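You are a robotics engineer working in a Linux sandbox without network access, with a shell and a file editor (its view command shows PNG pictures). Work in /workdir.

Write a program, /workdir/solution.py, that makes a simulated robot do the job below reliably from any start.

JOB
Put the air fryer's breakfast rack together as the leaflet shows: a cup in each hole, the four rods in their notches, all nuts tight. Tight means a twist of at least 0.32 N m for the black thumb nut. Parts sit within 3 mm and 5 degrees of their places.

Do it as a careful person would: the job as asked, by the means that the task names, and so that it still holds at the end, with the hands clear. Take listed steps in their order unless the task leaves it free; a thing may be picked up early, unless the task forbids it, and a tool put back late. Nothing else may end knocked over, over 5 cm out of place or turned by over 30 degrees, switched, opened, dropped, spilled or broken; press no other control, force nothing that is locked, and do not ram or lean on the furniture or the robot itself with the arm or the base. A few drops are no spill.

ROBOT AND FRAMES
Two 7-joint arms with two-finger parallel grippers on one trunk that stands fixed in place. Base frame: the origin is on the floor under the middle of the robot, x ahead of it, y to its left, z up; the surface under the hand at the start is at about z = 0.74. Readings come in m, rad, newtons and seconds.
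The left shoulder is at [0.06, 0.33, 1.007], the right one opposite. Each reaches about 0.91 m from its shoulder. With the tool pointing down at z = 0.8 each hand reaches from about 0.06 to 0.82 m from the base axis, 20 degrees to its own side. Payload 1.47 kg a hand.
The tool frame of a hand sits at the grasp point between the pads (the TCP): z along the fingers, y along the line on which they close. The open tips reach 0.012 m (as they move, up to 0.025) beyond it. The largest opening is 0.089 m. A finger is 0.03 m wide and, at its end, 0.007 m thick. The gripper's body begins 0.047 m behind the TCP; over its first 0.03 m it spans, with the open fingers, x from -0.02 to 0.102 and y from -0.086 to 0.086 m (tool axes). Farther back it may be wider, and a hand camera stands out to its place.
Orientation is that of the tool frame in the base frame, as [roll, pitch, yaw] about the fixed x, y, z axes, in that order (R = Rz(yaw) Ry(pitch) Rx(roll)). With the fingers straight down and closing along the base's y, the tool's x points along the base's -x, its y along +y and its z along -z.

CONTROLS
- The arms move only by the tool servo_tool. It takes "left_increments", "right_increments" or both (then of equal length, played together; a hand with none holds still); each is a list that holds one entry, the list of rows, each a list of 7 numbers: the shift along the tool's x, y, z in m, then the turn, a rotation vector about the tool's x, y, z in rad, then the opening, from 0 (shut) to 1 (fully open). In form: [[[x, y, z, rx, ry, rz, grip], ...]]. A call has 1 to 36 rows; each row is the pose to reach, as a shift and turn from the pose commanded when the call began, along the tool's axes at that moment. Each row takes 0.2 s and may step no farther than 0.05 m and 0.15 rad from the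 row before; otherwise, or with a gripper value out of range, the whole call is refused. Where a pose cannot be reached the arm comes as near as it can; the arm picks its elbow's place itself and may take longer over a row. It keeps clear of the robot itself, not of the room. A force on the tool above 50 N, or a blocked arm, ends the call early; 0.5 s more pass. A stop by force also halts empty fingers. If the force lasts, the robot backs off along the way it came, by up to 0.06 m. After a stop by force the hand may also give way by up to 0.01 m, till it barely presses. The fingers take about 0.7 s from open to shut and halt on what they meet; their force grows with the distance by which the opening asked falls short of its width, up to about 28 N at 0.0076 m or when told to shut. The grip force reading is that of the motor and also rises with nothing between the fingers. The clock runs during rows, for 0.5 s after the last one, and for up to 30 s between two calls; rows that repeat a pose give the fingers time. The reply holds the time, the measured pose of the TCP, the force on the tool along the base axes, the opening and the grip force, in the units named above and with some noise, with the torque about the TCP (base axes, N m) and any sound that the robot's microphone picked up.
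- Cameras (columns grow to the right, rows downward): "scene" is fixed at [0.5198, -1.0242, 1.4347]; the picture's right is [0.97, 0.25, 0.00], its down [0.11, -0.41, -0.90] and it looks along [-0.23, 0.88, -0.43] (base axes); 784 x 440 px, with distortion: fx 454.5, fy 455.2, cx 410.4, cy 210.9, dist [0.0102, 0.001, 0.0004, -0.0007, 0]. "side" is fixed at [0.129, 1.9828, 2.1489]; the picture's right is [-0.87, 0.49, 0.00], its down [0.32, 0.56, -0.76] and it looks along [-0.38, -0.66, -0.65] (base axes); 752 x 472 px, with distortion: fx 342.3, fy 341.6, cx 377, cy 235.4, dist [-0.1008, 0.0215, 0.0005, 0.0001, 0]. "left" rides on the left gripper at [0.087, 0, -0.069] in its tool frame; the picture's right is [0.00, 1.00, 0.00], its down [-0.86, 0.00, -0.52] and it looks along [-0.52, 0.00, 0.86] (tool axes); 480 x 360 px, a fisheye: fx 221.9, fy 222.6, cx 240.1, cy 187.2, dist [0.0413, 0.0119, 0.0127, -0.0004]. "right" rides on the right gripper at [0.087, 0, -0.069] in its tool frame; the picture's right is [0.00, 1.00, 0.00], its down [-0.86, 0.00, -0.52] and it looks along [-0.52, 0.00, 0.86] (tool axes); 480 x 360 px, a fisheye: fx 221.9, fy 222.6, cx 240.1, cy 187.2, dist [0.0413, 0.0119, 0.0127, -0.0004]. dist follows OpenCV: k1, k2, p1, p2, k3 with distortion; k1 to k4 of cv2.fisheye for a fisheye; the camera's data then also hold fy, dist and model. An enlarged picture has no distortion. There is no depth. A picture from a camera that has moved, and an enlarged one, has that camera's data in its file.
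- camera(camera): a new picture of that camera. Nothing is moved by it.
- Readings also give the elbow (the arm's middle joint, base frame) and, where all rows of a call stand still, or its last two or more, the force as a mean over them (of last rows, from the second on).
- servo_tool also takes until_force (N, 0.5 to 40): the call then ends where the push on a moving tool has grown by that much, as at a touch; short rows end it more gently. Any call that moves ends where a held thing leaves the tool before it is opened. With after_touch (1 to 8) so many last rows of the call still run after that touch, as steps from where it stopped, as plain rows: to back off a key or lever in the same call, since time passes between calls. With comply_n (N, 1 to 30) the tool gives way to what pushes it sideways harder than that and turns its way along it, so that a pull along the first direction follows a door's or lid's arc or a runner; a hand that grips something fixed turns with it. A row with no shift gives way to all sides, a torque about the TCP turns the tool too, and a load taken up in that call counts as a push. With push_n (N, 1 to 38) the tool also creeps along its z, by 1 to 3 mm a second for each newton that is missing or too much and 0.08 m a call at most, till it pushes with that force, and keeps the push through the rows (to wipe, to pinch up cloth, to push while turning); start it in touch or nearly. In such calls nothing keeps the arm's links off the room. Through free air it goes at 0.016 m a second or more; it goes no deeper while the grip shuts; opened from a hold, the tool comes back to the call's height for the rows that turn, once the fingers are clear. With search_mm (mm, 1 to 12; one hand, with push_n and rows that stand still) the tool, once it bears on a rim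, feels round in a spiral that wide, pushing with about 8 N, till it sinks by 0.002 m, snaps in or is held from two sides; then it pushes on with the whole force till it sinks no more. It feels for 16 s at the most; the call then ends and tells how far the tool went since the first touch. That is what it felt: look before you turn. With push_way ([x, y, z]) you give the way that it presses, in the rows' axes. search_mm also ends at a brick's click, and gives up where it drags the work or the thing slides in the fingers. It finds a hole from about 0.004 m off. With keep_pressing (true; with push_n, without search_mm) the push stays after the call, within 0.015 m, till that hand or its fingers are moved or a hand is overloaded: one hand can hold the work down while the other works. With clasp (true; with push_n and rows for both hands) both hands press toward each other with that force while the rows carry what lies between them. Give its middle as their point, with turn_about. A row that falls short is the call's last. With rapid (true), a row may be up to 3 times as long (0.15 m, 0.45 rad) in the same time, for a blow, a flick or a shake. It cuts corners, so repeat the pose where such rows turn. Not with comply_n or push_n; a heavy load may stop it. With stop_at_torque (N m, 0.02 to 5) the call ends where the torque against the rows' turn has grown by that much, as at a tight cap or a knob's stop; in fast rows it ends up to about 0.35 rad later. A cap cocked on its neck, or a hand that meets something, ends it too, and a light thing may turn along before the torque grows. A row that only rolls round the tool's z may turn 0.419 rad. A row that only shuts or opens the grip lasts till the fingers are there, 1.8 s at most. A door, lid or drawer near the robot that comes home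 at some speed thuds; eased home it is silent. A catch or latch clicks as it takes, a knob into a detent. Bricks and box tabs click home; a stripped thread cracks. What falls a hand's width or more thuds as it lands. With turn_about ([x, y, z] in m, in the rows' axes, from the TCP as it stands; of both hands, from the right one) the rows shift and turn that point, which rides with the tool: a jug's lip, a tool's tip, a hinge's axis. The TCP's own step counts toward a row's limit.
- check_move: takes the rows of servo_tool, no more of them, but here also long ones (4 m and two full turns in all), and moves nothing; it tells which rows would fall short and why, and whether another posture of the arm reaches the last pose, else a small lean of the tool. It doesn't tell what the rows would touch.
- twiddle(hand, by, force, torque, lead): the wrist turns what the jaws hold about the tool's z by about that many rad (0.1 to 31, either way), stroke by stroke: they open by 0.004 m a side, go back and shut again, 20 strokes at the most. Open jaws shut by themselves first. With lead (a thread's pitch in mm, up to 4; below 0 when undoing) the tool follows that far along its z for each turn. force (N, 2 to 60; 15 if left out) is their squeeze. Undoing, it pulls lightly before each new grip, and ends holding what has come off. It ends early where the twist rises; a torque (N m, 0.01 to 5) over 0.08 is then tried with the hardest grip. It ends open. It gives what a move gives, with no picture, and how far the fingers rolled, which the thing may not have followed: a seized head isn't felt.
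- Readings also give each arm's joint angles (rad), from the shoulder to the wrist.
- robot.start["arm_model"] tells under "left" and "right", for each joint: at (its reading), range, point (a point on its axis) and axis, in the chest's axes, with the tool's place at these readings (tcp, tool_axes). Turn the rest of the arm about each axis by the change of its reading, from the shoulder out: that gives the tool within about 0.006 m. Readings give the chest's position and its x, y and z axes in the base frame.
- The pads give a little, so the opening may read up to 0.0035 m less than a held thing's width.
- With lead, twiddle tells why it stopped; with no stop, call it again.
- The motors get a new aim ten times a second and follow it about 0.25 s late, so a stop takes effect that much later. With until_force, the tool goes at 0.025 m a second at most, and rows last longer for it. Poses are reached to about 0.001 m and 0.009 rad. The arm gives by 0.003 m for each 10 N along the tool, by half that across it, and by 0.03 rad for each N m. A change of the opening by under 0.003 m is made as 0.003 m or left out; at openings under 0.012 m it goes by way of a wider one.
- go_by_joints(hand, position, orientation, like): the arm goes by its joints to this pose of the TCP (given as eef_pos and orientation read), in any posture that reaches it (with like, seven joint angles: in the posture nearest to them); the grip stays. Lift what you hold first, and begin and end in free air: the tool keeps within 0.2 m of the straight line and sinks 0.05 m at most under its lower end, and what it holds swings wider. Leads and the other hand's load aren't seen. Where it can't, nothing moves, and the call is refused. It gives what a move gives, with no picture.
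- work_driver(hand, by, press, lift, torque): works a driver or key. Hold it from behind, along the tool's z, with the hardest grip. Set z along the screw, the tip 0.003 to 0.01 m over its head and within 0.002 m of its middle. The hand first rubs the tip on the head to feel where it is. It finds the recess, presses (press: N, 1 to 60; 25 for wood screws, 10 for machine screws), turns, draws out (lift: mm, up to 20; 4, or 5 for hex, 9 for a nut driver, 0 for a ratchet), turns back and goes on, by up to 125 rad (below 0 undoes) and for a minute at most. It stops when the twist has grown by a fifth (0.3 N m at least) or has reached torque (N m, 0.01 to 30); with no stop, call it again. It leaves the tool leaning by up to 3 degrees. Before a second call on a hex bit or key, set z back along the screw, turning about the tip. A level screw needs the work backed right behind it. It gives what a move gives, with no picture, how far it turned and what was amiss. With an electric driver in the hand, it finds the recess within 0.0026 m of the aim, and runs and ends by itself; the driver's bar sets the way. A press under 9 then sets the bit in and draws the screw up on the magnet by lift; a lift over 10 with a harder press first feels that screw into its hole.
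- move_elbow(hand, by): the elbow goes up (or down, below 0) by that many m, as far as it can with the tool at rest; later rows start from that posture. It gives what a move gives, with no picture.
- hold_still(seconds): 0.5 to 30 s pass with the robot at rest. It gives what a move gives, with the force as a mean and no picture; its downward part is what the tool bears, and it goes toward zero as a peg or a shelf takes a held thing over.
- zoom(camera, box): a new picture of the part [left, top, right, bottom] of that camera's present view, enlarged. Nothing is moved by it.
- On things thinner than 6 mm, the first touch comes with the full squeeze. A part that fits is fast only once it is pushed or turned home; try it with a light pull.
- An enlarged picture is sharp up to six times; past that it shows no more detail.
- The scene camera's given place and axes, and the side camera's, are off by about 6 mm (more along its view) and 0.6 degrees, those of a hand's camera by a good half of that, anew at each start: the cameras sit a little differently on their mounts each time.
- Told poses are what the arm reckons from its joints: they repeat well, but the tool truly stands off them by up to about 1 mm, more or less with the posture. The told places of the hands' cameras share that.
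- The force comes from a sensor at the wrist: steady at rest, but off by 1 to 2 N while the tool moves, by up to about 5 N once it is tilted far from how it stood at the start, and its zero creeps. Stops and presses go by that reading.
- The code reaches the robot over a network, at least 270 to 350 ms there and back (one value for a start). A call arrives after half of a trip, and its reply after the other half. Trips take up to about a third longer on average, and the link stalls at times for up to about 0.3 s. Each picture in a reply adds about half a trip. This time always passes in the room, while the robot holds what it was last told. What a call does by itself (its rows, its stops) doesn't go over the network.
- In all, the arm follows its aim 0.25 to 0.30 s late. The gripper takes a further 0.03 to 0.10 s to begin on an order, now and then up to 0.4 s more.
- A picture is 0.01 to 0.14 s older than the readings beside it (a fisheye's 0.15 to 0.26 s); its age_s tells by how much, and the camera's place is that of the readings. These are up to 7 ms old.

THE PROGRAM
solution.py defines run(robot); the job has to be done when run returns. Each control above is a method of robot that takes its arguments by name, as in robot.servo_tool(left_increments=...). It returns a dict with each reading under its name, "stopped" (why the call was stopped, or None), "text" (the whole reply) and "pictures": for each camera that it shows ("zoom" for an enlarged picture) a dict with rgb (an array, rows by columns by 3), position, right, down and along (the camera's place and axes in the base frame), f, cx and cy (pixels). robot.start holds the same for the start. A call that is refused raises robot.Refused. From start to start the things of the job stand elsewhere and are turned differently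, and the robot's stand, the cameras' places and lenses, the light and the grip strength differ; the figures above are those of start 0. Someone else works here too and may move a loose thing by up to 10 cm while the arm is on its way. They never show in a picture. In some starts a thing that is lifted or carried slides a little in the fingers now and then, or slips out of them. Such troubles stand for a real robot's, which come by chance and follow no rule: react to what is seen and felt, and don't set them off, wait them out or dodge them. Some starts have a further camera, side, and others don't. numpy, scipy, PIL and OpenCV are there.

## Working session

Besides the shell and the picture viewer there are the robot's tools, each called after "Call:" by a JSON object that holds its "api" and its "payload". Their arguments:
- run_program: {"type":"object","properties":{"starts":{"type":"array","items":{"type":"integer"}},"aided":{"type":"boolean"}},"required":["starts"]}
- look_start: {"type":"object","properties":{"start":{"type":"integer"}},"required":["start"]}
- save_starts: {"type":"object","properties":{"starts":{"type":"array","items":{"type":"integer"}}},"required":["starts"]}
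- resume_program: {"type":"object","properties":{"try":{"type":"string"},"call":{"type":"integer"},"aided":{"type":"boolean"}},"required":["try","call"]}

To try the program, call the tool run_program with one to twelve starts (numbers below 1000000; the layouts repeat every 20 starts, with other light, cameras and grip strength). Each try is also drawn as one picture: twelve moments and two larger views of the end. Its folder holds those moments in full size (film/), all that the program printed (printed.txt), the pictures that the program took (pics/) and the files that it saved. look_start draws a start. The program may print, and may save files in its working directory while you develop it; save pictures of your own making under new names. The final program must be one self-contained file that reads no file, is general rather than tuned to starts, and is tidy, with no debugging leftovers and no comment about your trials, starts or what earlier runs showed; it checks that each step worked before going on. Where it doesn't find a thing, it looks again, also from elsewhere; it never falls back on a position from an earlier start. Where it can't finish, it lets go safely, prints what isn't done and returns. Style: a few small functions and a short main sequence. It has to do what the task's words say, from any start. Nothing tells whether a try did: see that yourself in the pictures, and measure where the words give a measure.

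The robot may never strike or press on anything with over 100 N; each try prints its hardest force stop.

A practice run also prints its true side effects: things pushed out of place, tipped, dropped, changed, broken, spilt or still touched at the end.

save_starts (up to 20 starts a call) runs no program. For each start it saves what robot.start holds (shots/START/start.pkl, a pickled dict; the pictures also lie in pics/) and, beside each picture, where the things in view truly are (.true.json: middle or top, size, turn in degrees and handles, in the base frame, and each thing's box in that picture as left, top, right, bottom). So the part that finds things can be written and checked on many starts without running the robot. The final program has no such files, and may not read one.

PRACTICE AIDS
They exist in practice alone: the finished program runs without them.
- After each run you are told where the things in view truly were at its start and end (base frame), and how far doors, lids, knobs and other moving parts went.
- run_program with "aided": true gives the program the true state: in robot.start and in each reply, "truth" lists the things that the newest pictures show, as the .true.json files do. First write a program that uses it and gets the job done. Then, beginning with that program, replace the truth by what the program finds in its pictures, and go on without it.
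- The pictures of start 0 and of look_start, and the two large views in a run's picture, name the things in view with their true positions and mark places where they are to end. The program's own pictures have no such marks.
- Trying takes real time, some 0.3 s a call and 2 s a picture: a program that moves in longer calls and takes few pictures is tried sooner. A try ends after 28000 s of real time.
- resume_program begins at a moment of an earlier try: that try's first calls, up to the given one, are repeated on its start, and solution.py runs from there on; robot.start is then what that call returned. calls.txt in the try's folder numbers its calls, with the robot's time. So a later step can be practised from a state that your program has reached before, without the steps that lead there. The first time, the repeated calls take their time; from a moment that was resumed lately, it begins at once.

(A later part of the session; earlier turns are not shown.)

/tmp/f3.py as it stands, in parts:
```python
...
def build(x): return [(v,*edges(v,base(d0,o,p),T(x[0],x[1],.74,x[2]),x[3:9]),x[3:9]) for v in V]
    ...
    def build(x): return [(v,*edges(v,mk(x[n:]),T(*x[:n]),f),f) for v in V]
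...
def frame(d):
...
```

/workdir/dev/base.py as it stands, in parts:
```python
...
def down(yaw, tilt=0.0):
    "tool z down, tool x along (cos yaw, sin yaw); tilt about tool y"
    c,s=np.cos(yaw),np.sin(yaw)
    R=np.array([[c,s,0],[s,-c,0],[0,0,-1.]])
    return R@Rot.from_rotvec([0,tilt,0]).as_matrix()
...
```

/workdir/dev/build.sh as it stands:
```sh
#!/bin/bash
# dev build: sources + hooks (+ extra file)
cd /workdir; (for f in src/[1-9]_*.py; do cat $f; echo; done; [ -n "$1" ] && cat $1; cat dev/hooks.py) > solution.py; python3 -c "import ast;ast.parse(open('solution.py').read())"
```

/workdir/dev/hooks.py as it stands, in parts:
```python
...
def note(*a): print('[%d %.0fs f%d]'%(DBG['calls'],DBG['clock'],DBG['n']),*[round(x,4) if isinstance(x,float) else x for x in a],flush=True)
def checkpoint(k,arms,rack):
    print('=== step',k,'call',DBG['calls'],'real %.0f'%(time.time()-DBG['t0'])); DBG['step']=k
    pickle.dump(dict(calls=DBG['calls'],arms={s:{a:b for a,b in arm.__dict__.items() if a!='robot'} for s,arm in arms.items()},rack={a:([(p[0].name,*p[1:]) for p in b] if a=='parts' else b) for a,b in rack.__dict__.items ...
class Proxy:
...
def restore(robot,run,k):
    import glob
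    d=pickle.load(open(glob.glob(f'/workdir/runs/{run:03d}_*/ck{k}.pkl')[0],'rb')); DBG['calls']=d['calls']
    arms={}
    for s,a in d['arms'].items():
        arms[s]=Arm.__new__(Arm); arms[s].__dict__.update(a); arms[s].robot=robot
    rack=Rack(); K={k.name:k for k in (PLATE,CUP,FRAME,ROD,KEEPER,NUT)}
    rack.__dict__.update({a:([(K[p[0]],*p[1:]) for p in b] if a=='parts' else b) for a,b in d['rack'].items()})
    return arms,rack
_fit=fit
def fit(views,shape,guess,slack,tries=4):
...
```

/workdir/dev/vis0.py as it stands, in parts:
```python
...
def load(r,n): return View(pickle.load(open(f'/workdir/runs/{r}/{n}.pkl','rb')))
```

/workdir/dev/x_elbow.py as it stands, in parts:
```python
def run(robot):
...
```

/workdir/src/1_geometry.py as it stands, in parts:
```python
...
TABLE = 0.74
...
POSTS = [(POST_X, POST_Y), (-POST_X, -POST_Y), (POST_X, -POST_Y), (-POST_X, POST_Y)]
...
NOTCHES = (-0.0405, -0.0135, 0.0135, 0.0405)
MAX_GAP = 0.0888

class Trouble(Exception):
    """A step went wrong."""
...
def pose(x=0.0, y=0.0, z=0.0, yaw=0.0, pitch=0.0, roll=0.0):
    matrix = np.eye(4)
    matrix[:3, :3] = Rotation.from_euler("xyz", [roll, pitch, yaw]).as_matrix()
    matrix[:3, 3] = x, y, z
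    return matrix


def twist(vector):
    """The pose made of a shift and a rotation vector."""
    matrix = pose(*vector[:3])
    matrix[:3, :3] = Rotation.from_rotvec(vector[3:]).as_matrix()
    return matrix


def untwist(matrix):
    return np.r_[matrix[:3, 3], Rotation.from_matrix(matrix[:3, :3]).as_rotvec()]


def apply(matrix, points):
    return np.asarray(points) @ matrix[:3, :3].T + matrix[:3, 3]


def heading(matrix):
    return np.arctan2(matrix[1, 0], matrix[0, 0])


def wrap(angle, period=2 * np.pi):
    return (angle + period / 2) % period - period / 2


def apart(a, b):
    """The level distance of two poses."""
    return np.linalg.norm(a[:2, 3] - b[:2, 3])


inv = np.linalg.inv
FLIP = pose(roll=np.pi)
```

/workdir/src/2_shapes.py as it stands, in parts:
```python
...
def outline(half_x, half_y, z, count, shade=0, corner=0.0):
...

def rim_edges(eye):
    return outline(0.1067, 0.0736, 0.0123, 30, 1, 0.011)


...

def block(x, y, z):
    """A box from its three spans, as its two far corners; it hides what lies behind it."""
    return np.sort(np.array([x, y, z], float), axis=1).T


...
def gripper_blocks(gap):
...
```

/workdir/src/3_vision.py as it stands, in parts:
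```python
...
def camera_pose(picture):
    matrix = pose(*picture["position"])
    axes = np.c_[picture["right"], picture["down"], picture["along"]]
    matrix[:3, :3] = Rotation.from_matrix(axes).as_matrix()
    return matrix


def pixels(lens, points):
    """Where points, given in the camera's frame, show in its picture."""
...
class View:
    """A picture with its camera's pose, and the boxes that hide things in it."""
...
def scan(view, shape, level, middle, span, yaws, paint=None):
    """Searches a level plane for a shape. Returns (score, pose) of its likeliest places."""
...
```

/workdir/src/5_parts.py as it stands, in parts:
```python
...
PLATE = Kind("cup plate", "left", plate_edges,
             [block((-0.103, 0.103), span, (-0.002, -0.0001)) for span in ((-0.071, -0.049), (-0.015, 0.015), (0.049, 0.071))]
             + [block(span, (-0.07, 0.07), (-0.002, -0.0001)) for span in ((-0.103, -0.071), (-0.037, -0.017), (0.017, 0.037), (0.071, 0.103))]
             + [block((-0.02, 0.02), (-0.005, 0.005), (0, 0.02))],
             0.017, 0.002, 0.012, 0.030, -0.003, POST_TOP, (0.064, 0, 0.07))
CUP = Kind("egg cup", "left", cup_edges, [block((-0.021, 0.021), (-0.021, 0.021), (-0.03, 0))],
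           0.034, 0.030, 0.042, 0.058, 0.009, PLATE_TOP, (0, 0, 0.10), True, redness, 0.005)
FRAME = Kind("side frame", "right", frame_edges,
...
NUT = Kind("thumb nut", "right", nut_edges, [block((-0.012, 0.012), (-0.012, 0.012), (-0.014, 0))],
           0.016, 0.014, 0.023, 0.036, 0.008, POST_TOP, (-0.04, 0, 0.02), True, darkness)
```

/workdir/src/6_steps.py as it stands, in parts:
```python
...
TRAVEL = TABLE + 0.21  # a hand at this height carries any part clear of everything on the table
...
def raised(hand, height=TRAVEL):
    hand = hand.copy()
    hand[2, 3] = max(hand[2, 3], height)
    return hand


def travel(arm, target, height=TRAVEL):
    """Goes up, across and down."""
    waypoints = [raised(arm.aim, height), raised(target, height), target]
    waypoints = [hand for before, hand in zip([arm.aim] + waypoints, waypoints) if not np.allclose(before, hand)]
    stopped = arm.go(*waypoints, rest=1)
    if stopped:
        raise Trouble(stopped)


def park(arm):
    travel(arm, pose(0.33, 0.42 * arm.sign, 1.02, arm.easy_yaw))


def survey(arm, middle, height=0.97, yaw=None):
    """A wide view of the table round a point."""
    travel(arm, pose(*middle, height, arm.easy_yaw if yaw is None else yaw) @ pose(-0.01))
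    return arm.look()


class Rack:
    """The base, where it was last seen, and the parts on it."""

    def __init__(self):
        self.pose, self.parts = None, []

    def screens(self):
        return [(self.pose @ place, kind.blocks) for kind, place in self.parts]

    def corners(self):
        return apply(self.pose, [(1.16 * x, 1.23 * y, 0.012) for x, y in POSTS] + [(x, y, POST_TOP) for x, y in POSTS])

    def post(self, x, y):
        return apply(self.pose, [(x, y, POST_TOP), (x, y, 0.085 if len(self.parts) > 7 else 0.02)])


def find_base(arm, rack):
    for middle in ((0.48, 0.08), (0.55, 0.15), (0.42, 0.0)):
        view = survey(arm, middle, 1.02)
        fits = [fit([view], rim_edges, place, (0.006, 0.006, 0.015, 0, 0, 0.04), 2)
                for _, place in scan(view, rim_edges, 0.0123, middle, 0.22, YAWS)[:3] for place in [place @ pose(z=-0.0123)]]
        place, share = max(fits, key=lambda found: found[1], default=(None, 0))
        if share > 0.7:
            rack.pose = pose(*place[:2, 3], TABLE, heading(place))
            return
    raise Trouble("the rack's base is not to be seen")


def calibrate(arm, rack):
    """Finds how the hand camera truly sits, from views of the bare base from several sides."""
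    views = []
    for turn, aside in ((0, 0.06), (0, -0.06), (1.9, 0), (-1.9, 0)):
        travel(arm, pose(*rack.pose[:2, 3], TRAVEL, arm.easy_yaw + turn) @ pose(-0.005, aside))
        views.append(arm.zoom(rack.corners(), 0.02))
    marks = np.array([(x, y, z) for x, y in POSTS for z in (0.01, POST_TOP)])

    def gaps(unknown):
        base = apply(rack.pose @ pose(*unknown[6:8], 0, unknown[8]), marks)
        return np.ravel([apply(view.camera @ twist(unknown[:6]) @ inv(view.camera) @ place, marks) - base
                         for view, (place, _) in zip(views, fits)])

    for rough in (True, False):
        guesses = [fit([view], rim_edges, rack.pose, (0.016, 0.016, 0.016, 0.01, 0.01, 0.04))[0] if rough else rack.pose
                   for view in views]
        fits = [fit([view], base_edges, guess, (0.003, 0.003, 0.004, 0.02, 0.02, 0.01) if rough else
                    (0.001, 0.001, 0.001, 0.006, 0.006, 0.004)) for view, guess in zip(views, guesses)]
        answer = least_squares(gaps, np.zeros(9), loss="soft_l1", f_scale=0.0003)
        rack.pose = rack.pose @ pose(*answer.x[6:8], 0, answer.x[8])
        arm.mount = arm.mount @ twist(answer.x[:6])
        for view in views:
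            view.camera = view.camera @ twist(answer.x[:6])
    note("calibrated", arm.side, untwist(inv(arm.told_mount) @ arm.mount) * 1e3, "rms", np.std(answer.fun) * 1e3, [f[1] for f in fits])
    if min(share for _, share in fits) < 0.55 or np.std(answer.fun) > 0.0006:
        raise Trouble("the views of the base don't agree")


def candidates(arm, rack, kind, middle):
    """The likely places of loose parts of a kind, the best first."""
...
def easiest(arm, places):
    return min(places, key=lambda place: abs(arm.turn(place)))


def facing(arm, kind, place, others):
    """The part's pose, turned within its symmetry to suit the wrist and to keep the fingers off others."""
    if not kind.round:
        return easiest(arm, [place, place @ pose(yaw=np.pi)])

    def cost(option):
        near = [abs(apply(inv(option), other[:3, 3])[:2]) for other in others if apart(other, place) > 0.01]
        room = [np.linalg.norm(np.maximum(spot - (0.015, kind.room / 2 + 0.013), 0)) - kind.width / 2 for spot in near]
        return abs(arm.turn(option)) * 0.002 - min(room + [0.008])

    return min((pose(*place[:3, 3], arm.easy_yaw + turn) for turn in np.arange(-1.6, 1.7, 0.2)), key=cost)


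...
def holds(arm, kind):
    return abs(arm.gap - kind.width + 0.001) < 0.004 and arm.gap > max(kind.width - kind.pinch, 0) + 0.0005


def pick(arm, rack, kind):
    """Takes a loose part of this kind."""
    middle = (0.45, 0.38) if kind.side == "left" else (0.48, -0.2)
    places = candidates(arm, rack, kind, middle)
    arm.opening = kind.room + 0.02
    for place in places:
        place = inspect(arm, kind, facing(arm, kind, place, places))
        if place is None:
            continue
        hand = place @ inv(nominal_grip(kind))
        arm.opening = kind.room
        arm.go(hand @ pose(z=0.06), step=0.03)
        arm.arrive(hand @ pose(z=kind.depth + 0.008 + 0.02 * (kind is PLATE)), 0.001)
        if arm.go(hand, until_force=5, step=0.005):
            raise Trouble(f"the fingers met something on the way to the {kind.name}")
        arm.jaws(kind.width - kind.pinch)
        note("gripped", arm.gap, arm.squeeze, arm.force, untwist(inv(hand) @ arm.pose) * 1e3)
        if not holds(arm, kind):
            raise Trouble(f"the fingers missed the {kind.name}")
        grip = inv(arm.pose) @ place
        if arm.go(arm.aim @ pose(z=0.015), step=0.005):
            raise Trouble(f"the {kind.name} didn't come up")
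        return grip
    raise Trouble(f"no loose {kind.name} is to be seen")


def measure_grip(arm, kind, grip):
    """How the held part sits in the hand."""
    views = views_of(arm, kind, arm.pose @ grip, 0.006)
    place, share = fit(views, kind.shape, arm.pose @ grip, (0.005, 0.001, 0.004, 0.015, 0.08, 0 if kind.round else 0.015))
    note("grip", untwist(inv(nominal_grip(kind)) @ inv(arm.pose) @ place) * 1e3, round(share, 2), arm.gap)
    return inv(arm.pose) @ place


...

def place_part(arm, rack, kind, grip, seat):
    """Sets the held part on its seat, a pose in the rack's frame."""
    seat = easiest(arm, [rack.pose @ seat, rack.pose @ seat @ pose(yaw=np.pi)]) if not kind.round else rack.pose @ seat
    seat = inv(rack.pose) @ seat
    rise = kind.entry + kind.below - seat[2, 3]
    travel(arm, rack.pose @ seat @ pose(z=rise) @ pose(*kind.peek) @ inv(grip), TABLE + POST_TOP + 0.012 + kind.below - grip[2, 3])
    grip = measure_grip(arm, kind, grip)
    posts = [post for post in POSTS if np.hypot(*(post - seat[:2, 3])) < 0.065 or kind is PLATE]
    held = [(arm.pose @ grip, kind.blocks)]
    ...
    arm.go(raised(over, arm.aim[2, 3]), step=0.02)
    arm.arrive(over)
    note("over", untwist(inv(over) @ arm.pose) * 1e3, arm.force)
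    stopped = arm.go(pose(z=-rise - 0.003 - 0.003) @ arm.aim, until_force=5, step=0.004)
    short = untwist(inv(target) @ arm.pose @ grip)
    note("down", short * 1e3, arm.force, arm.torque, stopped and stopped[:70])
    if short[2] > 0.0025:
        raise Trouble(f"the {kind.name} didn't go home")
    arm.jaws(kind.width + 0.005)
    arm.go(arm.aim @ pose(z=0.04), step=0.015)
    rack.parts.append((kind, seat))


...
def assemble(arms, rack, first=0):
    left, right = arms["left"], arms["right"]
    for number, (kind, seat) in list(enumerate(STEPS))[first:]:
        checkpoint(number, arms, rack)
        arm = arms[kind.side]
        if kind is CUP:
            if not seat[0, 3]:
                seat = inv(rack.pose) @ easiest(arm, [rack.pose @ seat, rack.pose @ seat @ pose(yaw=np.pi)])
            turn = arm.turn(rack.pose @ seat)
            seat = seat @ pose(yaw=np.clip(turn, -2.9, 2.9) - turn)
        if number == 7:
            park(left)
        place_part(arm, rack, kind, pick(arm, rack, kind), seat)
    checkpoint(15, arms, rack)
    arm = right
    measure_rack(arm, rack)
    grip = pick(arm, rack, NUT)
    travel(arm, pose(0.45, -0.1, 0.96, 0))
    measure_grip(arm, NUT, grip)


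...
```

View /tmp/m.png

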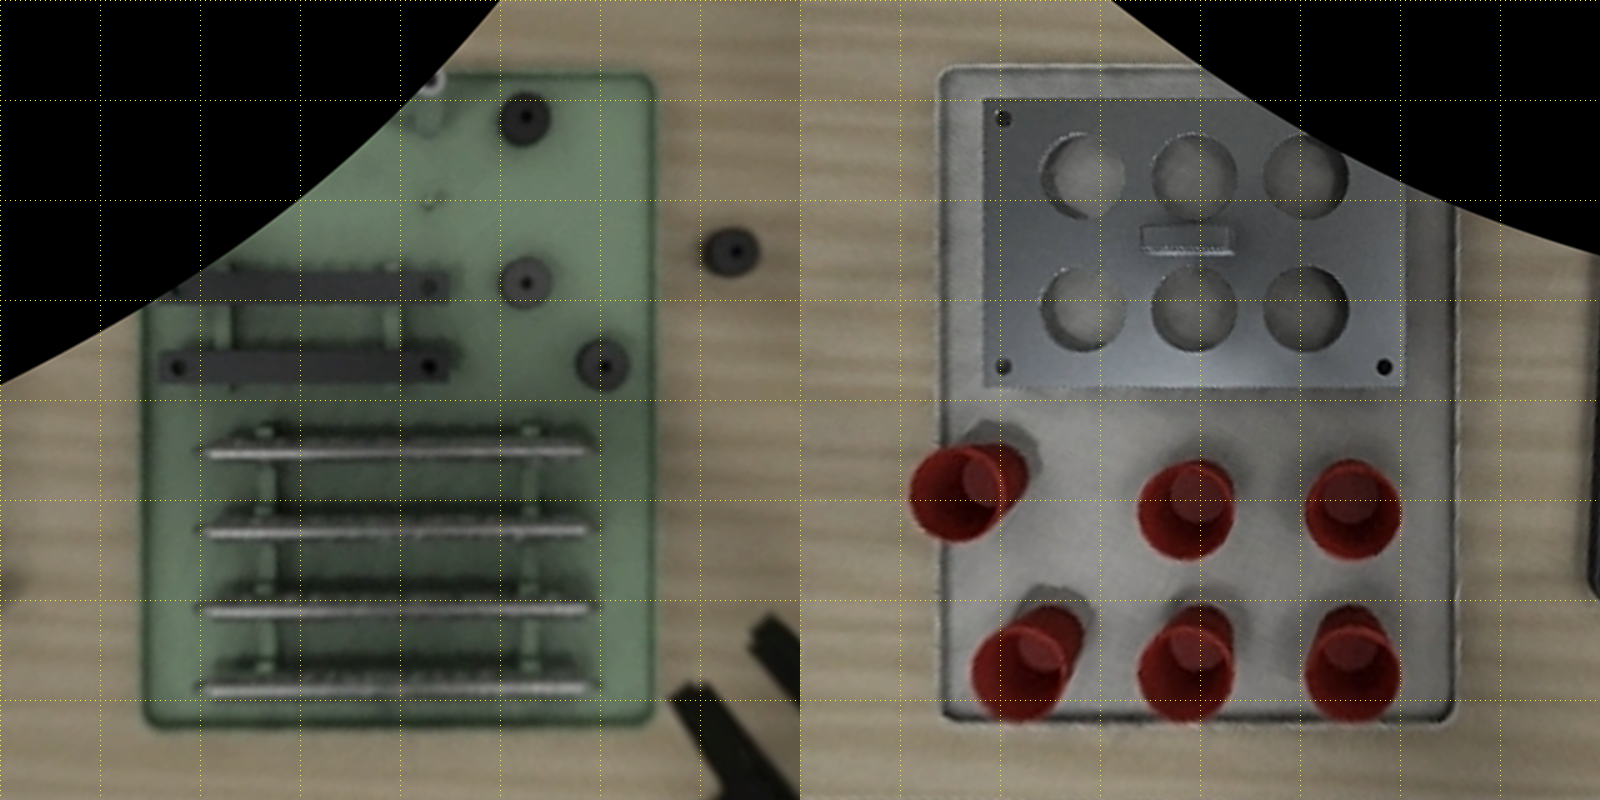

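```bash
cd /workdir; cat > src/4_arm.py <<'EOF'
# ---------------------------------------------------------------- arms

class Arm:
    """One arm with its gripper and its hand camera."""

    def __init__(self, robot, side):
        self.robot, self.side = robot, side
        self.sign = 1 if side == "left" else -1
        self.shoulder = np.add(robot.start["arm_model"][side]["point"][0], robot.start["chest position"])
        self.read(robot.start)
        self.aim, self.opening = self.pose.copy(), MAX_GAP
        self.lens = robot.start["pictures"][side]
        self.told_mount = self.mount = inv(self.pose) @ camera_pose(self.lens)
        self.tray = None

    def read(self, reply):
        roll, pitch, yaw = reply[self.side + "_orientation"]
        self.pose = pose(*reply[self.side + "_eef_pos"], yaw, pitch, roll) @ FLIP
        self.gap = reply[self.side + "_finger_gap"]
        self.squeeze = reply[self.side + "_gripper_force"]
        self.force = np.array(reply[self.side + "_ft_force"])
        self.torque = np.array(reply[self.side + "_ft_torque"])
        return reply

    def bearing(self, hand):
        return np.arctan2(*(hand[:2, 3] - self.shoulder[:2])[::-1])

    def turn(self, hand):
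        """The wrist's turn from the middle of its range in this hand pose."""
        return wrap(heading(hand) - self.bearing(hand))

    def reachable(self, hand):
        """This hand pose, drawn toward the shoulder if it lies beyond the arm's reach."""
        hand, way = hand.copy(), hand[:2, 3] - self.shoulder[:2]
        reach = 0.064 + np.sqrt(0.648 ** 2 - (hand[2, 3] + 0.247 - self.shoulder[2]) ** 2)
        hand[:2, 3] += way * (np.clip(np.linalg.norm(way), 0.2, reach) / np.linalg.norm(way) - 1)
        return hand

    def swing(self, hand):
        """Goes through free air by the joints, into the posture with the elbow on top."""
        like = [-self.sign * self.bearing(hand), 0, 0, 2, 0, 1.1, self.sign * self.turn(hand)]
        angles = Rotation.from_matrix((hand @ FLIP)[:3, :3]).as_euler("xyz")
        reply = self.robot.go_by_joints(hand=self.side, position=hand[:3, 3].tolist(), orientation=angles.tolist(),
                                        like=list(map(float, like)))
        self.aim = hand
        return self.ended(reply)

    def ended(self, reply):
        """Takes in the reply to a move. Returns why it was stopped, or None."""
        self.read(reply)
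        if reply["stopped"] or apart(self.pose, self.aim) > 0.004:
            self.aim = self.pose.copy()
        return reply["stopped"]

    def go(self, *targets, step=0.04, rest=0, **options):
        """Moves through these hand poses in straight lines. Returns why it was stopped, or None."""
        poses = []
        for start, end in zip((self.aim, *targets), targets):
            move = untwist(inv(start) @ end)
            count = int(max(np.linalg.norm(move[:3]) / step, np.linalg.norm(move[3:]) / 0.14)) + 1
            poses += [start @ twist(move * k / count) for k in range(1, count + 1)]
        poses += [poses[-1] if poses else self.aim] * rest
        for first in range(0, len(poses), 36):
            batch = poses[first:first + 36]
            rows = [[*map(float, untwist(FLIP @ inv(self.aim) @ hand @ FLIP)), self.opening / MAX_GAP] for hand in batch]
            self.aim = batch[-1]
            stopped = self.ended(self.robot.servo_tool(**{self.side + "_increments": [rows]}, **options))
            if stopped:
                return stopped
        return None

    def arrive(self, target, within=0.0005):
        """Comes down to a pose with a last step that is too large for the servo to round off."""
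        for _ in range(3):
            self.go(target @ pose(z=0.005, yaw=0.03), target, rest=1, step=0.02)
            error = untwist(inv(target) @ self.pose)
            if np.linalg.norm(error[:2]) + 0.06 * abs(error[5]) < within:
                return
            self.aim = self.aim @ twist(0.5 * error)

    def jaws(self, gap):
        self.opening = float(np.clip(gap, 0, MAX_GAP))
        self.go(rest=2)

    def view(self, picture, screens):
        camera = camera_pose(picture) @ inv(self.told_mount) @ self.mount
        return View(picture, camera, [(self.pose, gripper_blocks(self.gap)), *screens])

    def look(self, screens=()):
        return self.view(self.robot.camera(camera=self.side)["pictures"][self.side], screens)

    def zoom(self, points, margin=0.012, screens=()):
        """An enlarged view of these points of the base frame."""
        seen = apply(inv(self.pose @ self.mount), points)
        depth = np.maximum(seen[:, 2:], 0.3 * np.linalg.norm(seen, axis=1, keepdims=True))
        low, high = ((seen[:, :2] - margin) / depth).min(axis=0), ((seen[:, :2] + margin) / depth).max(axis=0)
        low, high = np.clip([low, high], -1.3, 1.3)
        middle, half = (low + high) / 2, max(0.19, (high - low).max() / 2)
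        corners = pixels(self.lens, np.array([[*(middle + half * np.array(way)), 1]
                                              for way in ((-1, -1), (1, -1), (-1, 1), (1, 1))]))
        size = np.array(self.lens["rgb"].shape[1::-1])
        low = np.clip([corners[[0, 2], 0].max(), corners[[0, 1], 1].max()], 0, size - 24)
        high = np.clip([corners[[1, 3], 0].min(), corners[[2, 3], 1].min()], low + 24, size)
        reply = self.robot.zoom(camera=self.side, box=[int(round(side)) for side in (*low, *high)])
        return self.view(reply["pictures"]["zoom"], screens)
EOF
python3 - <<'EOF'
p='/workdir/src/2_shapes.py'; s=open(p).read()
s=s.replace('''def rim_edges(eye):''','''def tray_edges(eye):
    return outline(*TRAY, 0, 40, 0, 0.012)


def rim_edges(eye):''')
s=s.replace('''def block(x''','''def squashed(shape, share):
    return lambda eye: shape(eye) * (1, share, 1, 1, share, 1, 1)


def block(x''')
open(p,'w').write(s)
p='/workdir/src/1_geometry.py'; s=open(p).read()
s=s.replace('MAX_GAP = 0.0888','TRAY = (0.164, 0.129)  # half the length and width of either tray of parts\nMAX_GAP = 0.0888')
open(p,'w').write(s)
p='/workdir/src/6_steps.py'; s=open(p).read()
a=s.index('def travel'); b=s.index('class Rack')
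s=s[:a]+'''def travel(arm, target, height=TRAVEL):
    """Goes up, across and down."""
    target = arm.reachable(target)
    stopped = arm.aim[2, 3] < height - 0.002 and arm.go(arm.reachable(raised(arm.aim, height)))
    stopped = stopped or arm.swing(arm.reachable(raised(target, height)))
    stopped = stopped or arm.go(target, rest=1)
    if stopped:
        raise Trouble(stopped)


def park(arm):
    travel(arm, pose(0.36, 0.48 * arm.sign, 1.02))


def survey(arm, middle, height=0.98):
    """A wide view of the table round a point."""
    travel(arm, easiest(arm, [pose(*middle, height, yaw) @ pose(0.01) for yaw in (np.pi / 2, -np.pi / 2)]))
    return arm.look()


def find_tray(arm):
    for y in (0.37, 0.27, 0.47) if arm.side == "left" else (-0.2, -0.3, -0.1):
        view = survey(arm, (0.46, y), 1.06)
        hits = scan(view, tray_edges, 0.008, (0.48, y), 0.16, np.radians(np.arange(-30, 30, 1.5)))[:3]
        fits = [fit([view], tray_edges, place, (0.006, 0.006, 0.015, 0, 0, 0.03), 2) for _, place in hits]
        place, share = max(fits, key=lambda found: found[1], default=(None, 0))
        note("tray", place[:3, 3], np.degrees(heading(place)), [(round(float(h[0]), 2), round(float(f[1]), 2)) for h, f in zip(hits, fits)])
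        if share > 0.5:
            return pose(*place[:2, 3], TABLE, heading(place))
    raise Trouble(f"the {arm.side} tray is not to be seen")


'''+s[b:]
s=s.replace('''def find_base(arm, rack):
    for middle in ((0.48, 0.08), (0.55, 0.15), (0.42, 0.0)):
        view = survey(arm, middle, 1.02)''','''def find_base(arm, rack, between):
    for middle in between + np.array([(0, 0), (0.06, 0.07), (-0.06, -0.07)]):
        view = survey(arm, middle, 1.04)''')
s=s.replace('''        travel(arm, pose(*rack.pose[:2, 3], TRAVEL, arm.easy_yaw + turn) @ pose(-0.005, aside))
        views.append(arm.zoom(rack.corners(), 0.02))''','''        travel(arm, pose(*rack.pose[:2, 3], TRAVEL, arm.bearing(rack.pose) + turn) @ pose(-0.005, aside))
        views.append(arm.zoom(rack.corners(), 0.02, rack.screens()))''')
s=s.replace('pose(*place[:3, 3], arm.easy_yaw + turn)','pose(*place[:3, 3], arm.bearing(place) + turn)')
s=s.replace('''    middle = (0.45, 0.38) if kind.side == "left" else (0.48, -0.2)
    places = candidates(arm, rack, kind, middle)
    arm.opening = kind.room + 0.02
''','''    arm.opening = MAX_GAP
    places = candidates(arm, rack, kind, arm.tray[:2, 3] - (0, 0.1 * (kind is NUT)))
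''')
s=s.replace('''    place, share = fit(views, kind.shape, arm.pose @ grip, (0.005''','''    shape = squashed(kind.shape, (arm.gap + 0.001) / 0.044) if kind is CUP else kind.shape
    place, share = fit(views, shape, arm.pose @ grip, (0.005''')
s=s.replace('''    arm.jaws(kind.width + 0.005)
''','''    if kind is PLATE:
        draw_near(arm, rack)
    arm.jaws(kind.width + 0.005)
''')
s=s.replace('''def place_part(''','''def draw_near(arm, rack):
    """Slides the rack between the trays, by what the hand holds, till both arms reach all of it."""
    border = apply(rack.pose, outline(0.109, 0.076, 0, 12)[:, :3])
    corners = apply(rack.pose, [(x, y, 0) for x, y in POSTS])

    def room(shift):
        gaps = [(abs(apply(inv(other.tray), border + shift)[:, :2]) - TRAY).max(axis=1).min() for other in rack.arms]
        near_end = min(other.tray[0, 3] for other in rack.arms) - TRAY[0]
        return min(*gaps, (border + shift)[:, 0].min() - near_end + 0.02)

    def cost(shift):
        if min(room(shift * share) for share in (0.3, 0.6, 1)) < min(0.015, room(0 * shift)):
            return np.inf
        far = max(np.linalg.norm((corners + shift - other.shoulder)[:, :2], axis=1).max() for other in rack.arms)
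        return max(far, 0.66) + 0.1 * np.linalg.norm(shift)

    shift = min((np.array([x, y, 0]) / 100 for x in range(-20, 1) for y in range(-10, 11)), key=cost)
    note("draw near", shift, cost(shift), room(shift))
    start = arm.pose
    if shift.any():
        arm.go(pose(*shift) @ pose(z=0.001) @ arm.aim, step=0.005, until_force=15)
    note("drawn", untwist(inv(start) @ arm.pose) * 1e3, arm.force, arm.torque)
    rack.pose = arm.pose @ inv(start) @ rack.pose
    rack.pose = pose(*rack.pose[:2, 3], TABLE, heading(rack.pose))


def place_part(''')
s=s.replace('''        if number == 7:
            park(left)
''','''        if number == 7:
            park(left)
            calibrate(right, rack)
''')
s=s.replace('''    park(left)
    find_base(right, rack)
    calibrate(right, rack)
    park(right)
    calibrate(left, rack)
''','''    rack.arms = left, right
    right.tray = find_tray(right)
    park(right)
    left.tray = find_tray(left)
    find_base(left, rack, (left.tray[:2, 3] + right.tray[:2, 3]) / 2)
    calibrate(left, rack)
''')
open(p,'w').write(s)
p='/workdir/dev/hooks.py'; s=open(p).read()
s=s.replace("for a,b in rack.__dict__.items()}","for a,b in rack.__dict__.items() if a!='arms'}").replace("    return arms,rack","    rack.arms=tuple(arms.values())\n    return arms,rack")
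open(p,'w').write(s)
EOF
dev/build.sh
```

```text
(no output)
```

Call:
{"api": "run_program", "payload": {"starts": [6]}}

```text
start 6: the program ran to its end; ended at 122 s after 63 calls; force stops 0; side effects: fr cup3 is still touched; picture: runs/012_start6/film.png
truly, at the start (base frame, m): rack base middle [0.546, 0.166, 0.79], turned -101.0 degrees; cup plate middle [0.55, 0.465, 0.766], turned -90.0 degrees; egg cup middle [0.425, 0.541, 0.759], turned -90.0 degrees; egg cup middle [0.425, 0.465, 0.759], turned -90.0 degrees; egg cup middle [0.425, 0.389, 0.759], turned -90.0 degrees; egg cup middle [0.351, 0.541, 0.759], turned -90.0 degrees; egg cup middle [0.351, 0.465, 0.759], turned -90.0 degrees; egg cup middle [0.351, 0.389, 0.759], turned -90.0 degrees; side frame middle [0.613, -0.06, 0.775], turned -90.0 degrees; keeper bar middle [0.531, -0.06, 0.756], turned -90.0 degrees; side frame middle [0.573, -0.06, 0.775], turned -90.0 degrees; keeper bar middle [0.493, -0.06, 0.756], turned -90.0 degrees; sausage rod middle [0.452, -0.105, 0.758], turned 0.0 degrees; sausage rod middle [0.414, -0.105, 0.758], turned 0.0 degrees; sausage rod middle [0.376, -0.105, 0.758], turned 0.0 degrees; sausage rod middle [0.338, -0.105, 0.758], turned 0.0 degrees
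truly, at the end (base frame, m): rack base middle [0.407, 0.168, 0.79], turned -101.0 degrees; cup plate middle [0.406, 0.167, 0.769], turned 79.0 degrees; egg cup middle [0.425, 0.541, 0.759], turned -90.0 degrees; egg cup middle [0.425, 0.465, 0.759], turned -90.0 degrees; egg cup middle [0.425, 0.389, 0.759], turned -90.0 degrees; egg cup middle [0.35, 0.543, 0.759], turned -90.0 degrees; egg cup middle [0.351, 0.465, 0.759], turned -90.0 degrees; egg cup middle [0.351, 0.389, 0.759], turned -90.0 degrees; side frame middle [0.613, -0.06, 0.775], turned -90.0 degrees; keeper bar middle [0.531, -0.06, 0.756], turned -90.0 degrees; side frame middle [0.573, -0.06, 0.775], turned -90.0 degrees; keeper bar middle [0.493, -0.06, 0.756], turned -90.0 degrees; sausage rod middle [0.452, -0.105, 0.758], turned 0.0 degrees; sausage rod middle [0.414, -0.105, 0.758], turned 0.0 degrees; sausage rod middle [0.376, -0.105, 0.758], turned 0.0 degrees; sausage rod middle [0.338, -0.105, 0.758], turned 0.0 degrees
[3 4s f3] tray [ 0.47 -0.1   0.75] -0.1034 [(0.49, 0.91), (0.45, 0.5), (0.44, 0.71)]
[8 17s f6] tray [0.47 0.47 0.75] 0.0317 [(0.46, 0.56), (0.45, 0.98), (0.36, 0.35)]
[23 45s f21] calibrated left [ 0.89  1.46  4.65  9.82 -0.49 -4.29] rms 0.2202 [np.float64(0.8533653846153846), np.float64(0.7860576923076923), np.float64(0.875), np.float64(0.7908653846153846)]
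=== step 0 call 23 real 22
[26 54s f29] cup plate candidates [([0.548, 0.467], 0.63, 0.93), ([0.548, 0.413], 0.37, 0.53), ([0.547, 0.522], 0.32, 0.51), ([0.483, 0.467], 0.27, 0.41), ([0.549, 0.359], 0.28, 0.39)]
[30 60s f30] cup plate seen at [548.16 466.08 757.09] 90.1 0.93
[34 68s f30] gripped 0.012 22.2 [-0.3  0.5  0.6] [-0.08 -0.14 -0.13  1.59 -0.   -2.27]
[40 77s f31] grip [-2.18 -0.41  0.77 -3.49 -4.3   6.02] 0.92 0.012
[45 77s f32] rack [ 0.22  0.21 -0.22  0.   -0.   -0.08] 0.85
[48 87s f32] over [ 0.17 -0.13 -0.24  0.11  0.69  1.14] [-0.2  0.3 -1.6]
[49 93s f32] down [0.07 0.27 0.96 0.12 0.69 1.14] [-0.4 -0.1 -1.7] [ 0.01 -0.05  0.  ] stopped in row 23 (left hand): the force on the tool changed by as muc
[49 93s f32] draw near [-0.14  0.    0.  ] 0.7288 0.0205
[50 100s f32] drawn [  26.7  -137.63    1.03    2.     -0.      0.  ] [ 1.4  0.1 -2.6] [-0.05 -0.06  0.03]
=== step 1 call 52 real 56
[56 110s f38] egg cup candidates [([0.348, 0.543], 0.78, 0.86), ([0.423, 0.544], 0.82, 0.82), ([0.423, 0.467], 0.79, 0.85), ([0.348, 0.467], 0.76, 0.83), ([0.423, 0.391], 0.75, 0.76)]
[59 114s f39] egg cup seen at [348.74 541.85 773.71] 36.5 0.94
[63 122s f39] gripped 0.0375 13.0 [-0.9  0.4  2.1] [ 0.4  -0.23  0.52 -3.6  -2.99 -3.25]
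[63 122s f39] TROUBLE the fingers missed the egg cup
real 65
```

```bash
cd /workdir; python3 - <<'EOF'
p='/workdir/src/6_steps.py'; s=open(p).read()
a=s.index('def draw_near'); b=s.index('def place_part')
s=s[:a]+'''def draw_near(arm, rack):
    """Slides the rack, by what the hand holds, to the near end of the lane between the trays."""
    left, right = (other.tray for other in rack.arms)
    lane = pose(*(left[:3, 3] + right[:3, 3]) / 2, heading(right))
    hold = inv(rack.pose) @ arm.aim @ pose(z=0.001)
    turned = min((lane, lane @ pose(yaw=np.pi)), key=lambda place: abs(wrap(heading(place) - heading(rack.pose))))
    near = pose(*apply(right, (-0.06, TRAY[1] + 0.115, 0)), heading(turned))
    start = arm.pose
    stopped = arm.go(*(place @ hold for place in (pose(*lane[:3, 3], heading(rack.pose)), turned, near)), step=0.006, until_force=15)
    note("drawn", untwist(inv(start) @ arm.pose) * 1e3, arm.force, arm.torque, stopped)
    rack.pose = arm.pose @ inv(start) @ rack.pose
    rack.pose = pose(*rack.pose[:2, 3], TABLE, heading(rack.pose))


'''+s[b:]
s=s.replace('abs(arm.gap - kind.width + 0.001) < 0.004 and arm.gap > max(kind.width - kind.pinch, 0) + 0.0005','kind is CUP or (abs(arm.gap - kind.width + 0.001) < 0.004 and arm.gap > 0.0005)')
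open(p,'w').write(s)
p='/workdir/src/4_arm.py'; s=open(p).read()
s=s.replace("np.linalg.norm(move[3:]) / 0.14)) + 1","np.linalg.norm(move[3:]) / min(10 * step, 0.14))) + 1")
open(p,'w').write(s)
EOF
dev/build.sh
```

```text
(no output)
```

Call:
{"api": "run_program", "payload": {"starts": [6]}}

```text
start 6: the program ran to its end; ended at 129 s after 64 calls; force stops 0; side effects: none; picture: runs/013_start6/film.png
truly, at the start (base frame, m): rack base middle [0.546, 0.166, 0.79], turned -101.0 degrees; cup plate middle [0.55, 0.465, 0.766], turned -90.0 degrees; egg cup middle [0.425, 0.541, 0.759], turned -90.0 degrees; egg cup middle [0.425, 0.465, 0.759], turned -90.0 degrees; egg cup middle [0.425, 0.389, 0.759], turned -90.0 degrees; egg cup middle [0.351, 0.541, 0.759], turned -90.0 degrees; egg cup middle [0.351, 0.465, 0.759], turned -90.0 degrees; egg cup middle [0.351, 0.389, 0.759], turned -90.0 degrees; side frame middle [0.613, -0.06, 0.775], turned -90.0 degrees; keeper bar middle [0.531, -0.06, 0.756], turned -90.0 degrees; side frame middle [0.573, -0.06, 0.775], turned -90.0 degrees; keeper bar middle [0.493, -0.06, 0.756], turned -90.0 degrees; sausage rod middle [0.452, -0.105, 0.758], turned 0.0 degrees; sausage rod middle [0.414, -0.105, 0.758], turned 0.0 degrees; sausage rod middle [0.376, -0.105, 0.758], turned 0.0 degrees; sausage rod middle [0.338, -0.105, 0.758], turned 0.0 degrees
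truly, at the end (base frame, m): rack base middle [0.415, 0.142, 0.79], turned 180.0 degrees; cup plate middle [0.414, 0.142, 0.769], turned 0.0 degrees; egg cup middle [0.424, 0.542, 0.759], turned -89.0 degrees; egg cup middle [0.425, 0.465, 0.759], turned -90.0 degrees; egg cup middle [0.425, 0.389, 0.759], turned -90.0 degrees; egg cup middle [0.351, 0.541, 0.759], turned -90.0 degrees; egg cup middle [0.351, 0.465, 0.759], turned -90.0 degrees; egg cup middle [0.351, 0.389, 0.759], turned -90.0 degrees; side frame middle [0.613, -0.06, 0.775], turned -90.0 degrees; keeper bar middle [0.531, -0.06, 0.756], turned -90.0 degrees; side frame middle [0.573, -0.06, 0.775], turned -90.0 degrees; keeper bar middle [0.493, -0.06, 0.756], turned -90.0 degrees; sausage rod middle [0.452, -0.105, 0.758], turned 0.0 degrees; sausage rod middle [0.414, -0.105, 0.758], turned 0.0 degrees; sausage rod middle [0.376, -0.105, 0.758], turned 0.0 degrees; sausage rod middle [0.338, -0.105, 0.758], turned 0.0 degrees
[3 4s f3] tray [ 0.47 -0.1   0.75] -0.1034 [(0.49, 0.91), (0.45, 0.5), (0.44, 0.71)]
[8 17s f6] tray [0.47 0.47 0.75] 0.0317 [(0.46, 0.56), (0.45, 0.98), (0.36, 0.35)]
[23 45s f21] calibrated left [ 0.98  1.41  4.57  9.71 -1.59 -1.7 ] rms 0.2373 [np.float64(0.8389423076923077), np.float64(0.7788461538461539), np.float64(0.8629807692307693), np.float64(0.7932692307692307)]
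=== step 0 call 23 real 24
[26 54s f29] cup plate candidates [([0.548, 0.468], 0.62, 0.93), ([0.548, 0.414], 0.37, 0.55), ([0.548, 0.522], 0.33, 0.5), ([0.548, 0.359], 0.28, 0.41), ([0.483, 0.468], 0.28, 0.4)]
[30 60s f30] cup plate seen at [548.13 466.32 757.1 ] 90.0 0.93
[34 68s f30] gripped 0.012 21.9 [-0.3 -0.2  0.3] [-0.22  0.03  0.26  0.59 -0.   -1.44]
[40 77s f31] grip [-2.1  -0.64  0.31 -3.18 -4.32  3.48] 0.91 0.012
[45 77s f32] rack [-0.03 -0.2  -0.06  0.   -0.   -0.19] 0.84
[47 86s f32] over [-0.17 -0.1  -0.57 -1.59  0.68  1.42] [-0.4  0.3 -1.8]
[48 92s f32] down [-0.01  0.8   0.73 -1.58 -1.32 -0.57] [-0.7  0.1  0. ] [ 0.03 -0.09  0.04] stopped in row 22 (left hand): the force on the tool changed by as muc
[50 104s f32] drawn [   49.71  -126.82     0.75     4.01    -0.68 -1383.18] [ 1.6  0.9 -2.3] [ 0.   -0.05  0.06] None
=== step 1 call 52 real 67
[56 116s f38] egg cup candidates [([0.423, 0.544], 0.82, 0.88), ([0.348, 0.544], 0.79, 0.87), ([0.422, 0.467], 0.79, 0.83), ([0.347, 0.467], 0.77, 0.83), ([0.348, 0.391], 0.74, 0.77)]
[59 120s f39] egg cup seen at [423.02 541.77 773.6 ] 30.5 0.94
[63 128s f39] gripped 0.0412 0.0 [-0.5  0.3  0.1] [-0.43 -0.3   0.72  0.41 -1.    1.6 ]
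[64 129s f39] STOP servo_tool stopped in row 4 (left hand): the held thing left the tool; the commanded pose is now the measured one
[64 129s f39] TROUBLE the egg cup didn't come up
real 79
```

```bash
cd /workdir; python3 - <<'EOF'
p='/workdir/src/4_arm.py'; s=open(p).read()
s=s.replace('''        self.go(rest=2)

''','''        for _ in range(4):
            before = self.gap
            self.go(rest=2)
            note("jaws", gap, self.gap, self.squeeze)
            if abs(self.gap - before) < 0.0003 or abs(self.gap - self.opening) < 0.001:
                return

''')
open(p,'w').write(s)
p='/workdir/src/5_parts.py'; s=open(p).read()
s=s.replace('True, redness, 0.005)','True, redness, 0.008)')
open(p,'w').write(s)
EOF
cat > dev/res.sh <<'EOF'
#!/bin/bash
# res.sh RUN STEP [extra]: build for a resume; prints the call number
cd /workdir; (echo "def run(robot):"; echo "    arms,rack=restore(robot,$1,$2); assemble(arms,rack,$2)"; [ -n "$3" ] && cat $3) > /tmp/res.py; dev/build.sh /tmp/res.py
python3 -c "
import pickle,glob
f=glob.glob('/workdir/runs/%03d_*/ck$2.pkl'%$1)[0]; print(f.split('/')[3],pickle.load(open(f,'rb'))['calls'])"
EOF
chmod +x dev/res.sh; dev/res.sh 13 1
```

```text
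013_start6 52
```

Call:
{"api": "resume_program", "payload": {"try": "013_start6", "call": 52}}

```text
start 6: the program ran to its end; ended at 593 s after 310 calls; force stops 0; side effects: none; picture: runs/014_start6/film.png
truly, at the start (base frame, m): rack base middle [0.546, 0.166, 0.79], turned -101.0 degrees; cup plate middle [0.55, 0.465, 0.766], turned -90.0 degrees; egg cup middle [0.425, 0.541, 0.759], turned -90.0 degrees; egg cup middle [0.425, 0.465, 0.759], turned -90.0 degrees; egg cup middle [0.425, 0.389, 0.759], turned -90.0 degrees; egg cup middle [0.351, 0.541, 0.759], turned -90.0 degrees; egg cup middle [0.351, 0.465, 0.759], turned -90.0 degrees; egg cup middle [0.351, 0.389, 0.759], turned -90.0 degrees; side frame middle [0.613, -0.06, 0.775], turned -90.0 degrees; keeper bar middle [0.531, -0.06, 0.756], turned -90.0 degrees; side frame middle [0.573, -0.06, 0.775], turned -90.0 degrees; keeper bar middle [0.493, -0.06, 0.756], turned -90.0 degrees; sausage rod middle [0.452, -0.105, 0.758], turned 0.0 degrees; sausage rod middle [0.414, -0.105, 0.758], turned 0.0 degrees; sausage rod middle [0.376, -0.105, 0.758], turned 0.0 degrees; sausage rod middle [0.338, -0.105, 0.758], turned 0.0 degrees
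truly, at the end (base frame, m): rack base middle [0.415, 0.142, 0.79], turned 180.0 degrees; cup plate middle [0.414, 0.142, 0.769], turned 0.0 degrees; egg cup middle [0.414, 0.174, 0.759], turned 153.0 degrees; egg cup middle [0.414, 0.11, 0.759], turned 159.0 degrees; egg cup middle [0.361, 0.175, 0.759], turned -101.0 degrees; egg cup middle [0.467, 0.174, 0.759], turned 53.0 degrees; egg cup middle [0.468, 0.111, 0.759], turned 65.0 degrees; egg cup middle [0.361, 0.11, 0.759], turned -104.0 degrees; side frame middle [0.323, 0.143, 0.792], turned -90.0 degrees; keeper bar middle [0.531, -0.06, 0.756], turned -90.0 degrees; side frame middle [0.506, 0.142, 0.792], turned -90.0 degrees; keeper bar middle [0.493, -0.06, 0.756], turned -90.0 degrees; sausage rod middle [0.437, 0.105, 0.802], turned -55.0 degrees; sausage rod middle [0.415, -0.105, 0.758], turned 0.0 degrees; sausage rod middle [0.437, 0.129, 0.806], turned -29.0 degrees; sausage rod middle [0.339, -0.105, 0.758], turned 0.0 degrees
22 (right hand): the force on the tool changed by as mu
[272 468s f81] jaws 0.008 0.008 0.0
=== step 9 call 273 real 243
[277 474s f87] sausage rod candidates [([0.348, -0.071], 0.57, 0.78), ([0.383, -0.132], 0.66, 0.67), ([0.345, -0.132], 0.66, 0.66), ([0.456, -0.131], 0.6, 0.64), ([0.42, -0.132], 0.62, 0.6)]
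[281 479s f88] sausage rod seen at [343.87 -68.21 757.07] 89.3 0.45
[285 483s f89] sausage rod seen at [ 381.82 -134.21  751.07] 90.5 0.39
[290 488s f90] sausage rod seen at [ 340.35 -132.11  751.4 ] 88.6 0.34
[295 495s f91] sausage rod seen at [ 453.14 -130.73  753.63] 89.9 0.61
[299 503s f91] jaws 0.003 0.0115 22.0
[300 504s f91] jaws 0.003 0.0115 22.1
[300 504s f91] gripped 0.0115 22.1 [-0.7  1.2 -0.8] [ 0.33  0.24  0.02 -2.59 -2.   -0.86]
[306 512s f92] grip [ -0.6   -0.11  -0.28   2.63 -84.56  -1.93] 0.46 0.0115
[307 512s f93] rack [-0.19 -0.14  0.07 -0.    0.    0.81] 0.83
[310 519s f93] over [ 0.15  0.3   0.58 -4.83 -0.55 -2.55] [-0.8  1.2  0.1]
[311 521s f93] down [ 0.65  0.44 -0.96  0.95 -7.56 -4.64] [-1.3  0.6  2.1] [-0.11 -0.38  0.  ] None
[312 522s f93] jaws 0.017 0.0163 0.0
=== step 10 call 313 real 273
[317 530s f100] sausage rod candidates [([0.382, -0.132], 0.65, 0.71), ([0.344, -0.132], 0.65, 0.69), ([0.348, -0.071], 0.56, 0.77), ([0.384, -0.072], 0.58, 0.7), ([0.345, -0.1], 0.56, 0.73)]
[321 535s f101] sausage rod seen at [ 377.38 -128.48  756.23] 90.0 0.56
[325 542s f101] jaws 0.003 0.0115 21.9
[326 544s f101] jaws 0.003 0.0115 21.3
[326 544s f101] gripped 0.0115 21.3 [-0.9  1.3 -1. ] [ 0.48 -0.22  0.12  3.59 -2.   -2.62]
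[332 552s f102] grip [   0.63    0.06    0.87   -3.43 -117.54    2.23] 0.5 0.0115
[333 552s f103] rack [ 0.06  0.21 -0.08 -0.   -0.   -0.76] 0.67
[337 560s f103] over [-0.44  0.19  0.18  0.04 -7.53  2.08] [0.  1.1 2.1]
[338 562s f103] down [-0.26 -0.01 -2.68  0.27 -7.54  3.04] [0.1 1.4 2.2] [-0.09 -0.31  0.08] None
[339 564s f103] jaws 0.017 0.0168 0.0
=== step 11 call 340 real 298
[344 571s f109] sausage rod candidates [([0.345, -0.132], 0.66, 0.71), ([0.348, -0.071], 0.55, 0.73), ([0.42, -0.132], 0.64, 0.6), ([0.415, -0.071], 0.55, 0.51), ([0.409, 0.046], 0.55, 0.39)]
[348 576s f110] sausage rod seen at [ 343.23 -132.3   751.14] 90.4 0.48
[353 582s f111] sausage rod seen at [343.92 -68.26 757.01] 89.3 0.45
[357 587s f112] sausage rod seen at [ 420.02 -134.21  751.4 ] 90.1 0.48
[362 592s f113] sausage rod seen at [414.92 -71.65 760.49] 85.9 0.42
[362 592s f113] TROUBLE no loose sausage rod is to be seen
real 312
```

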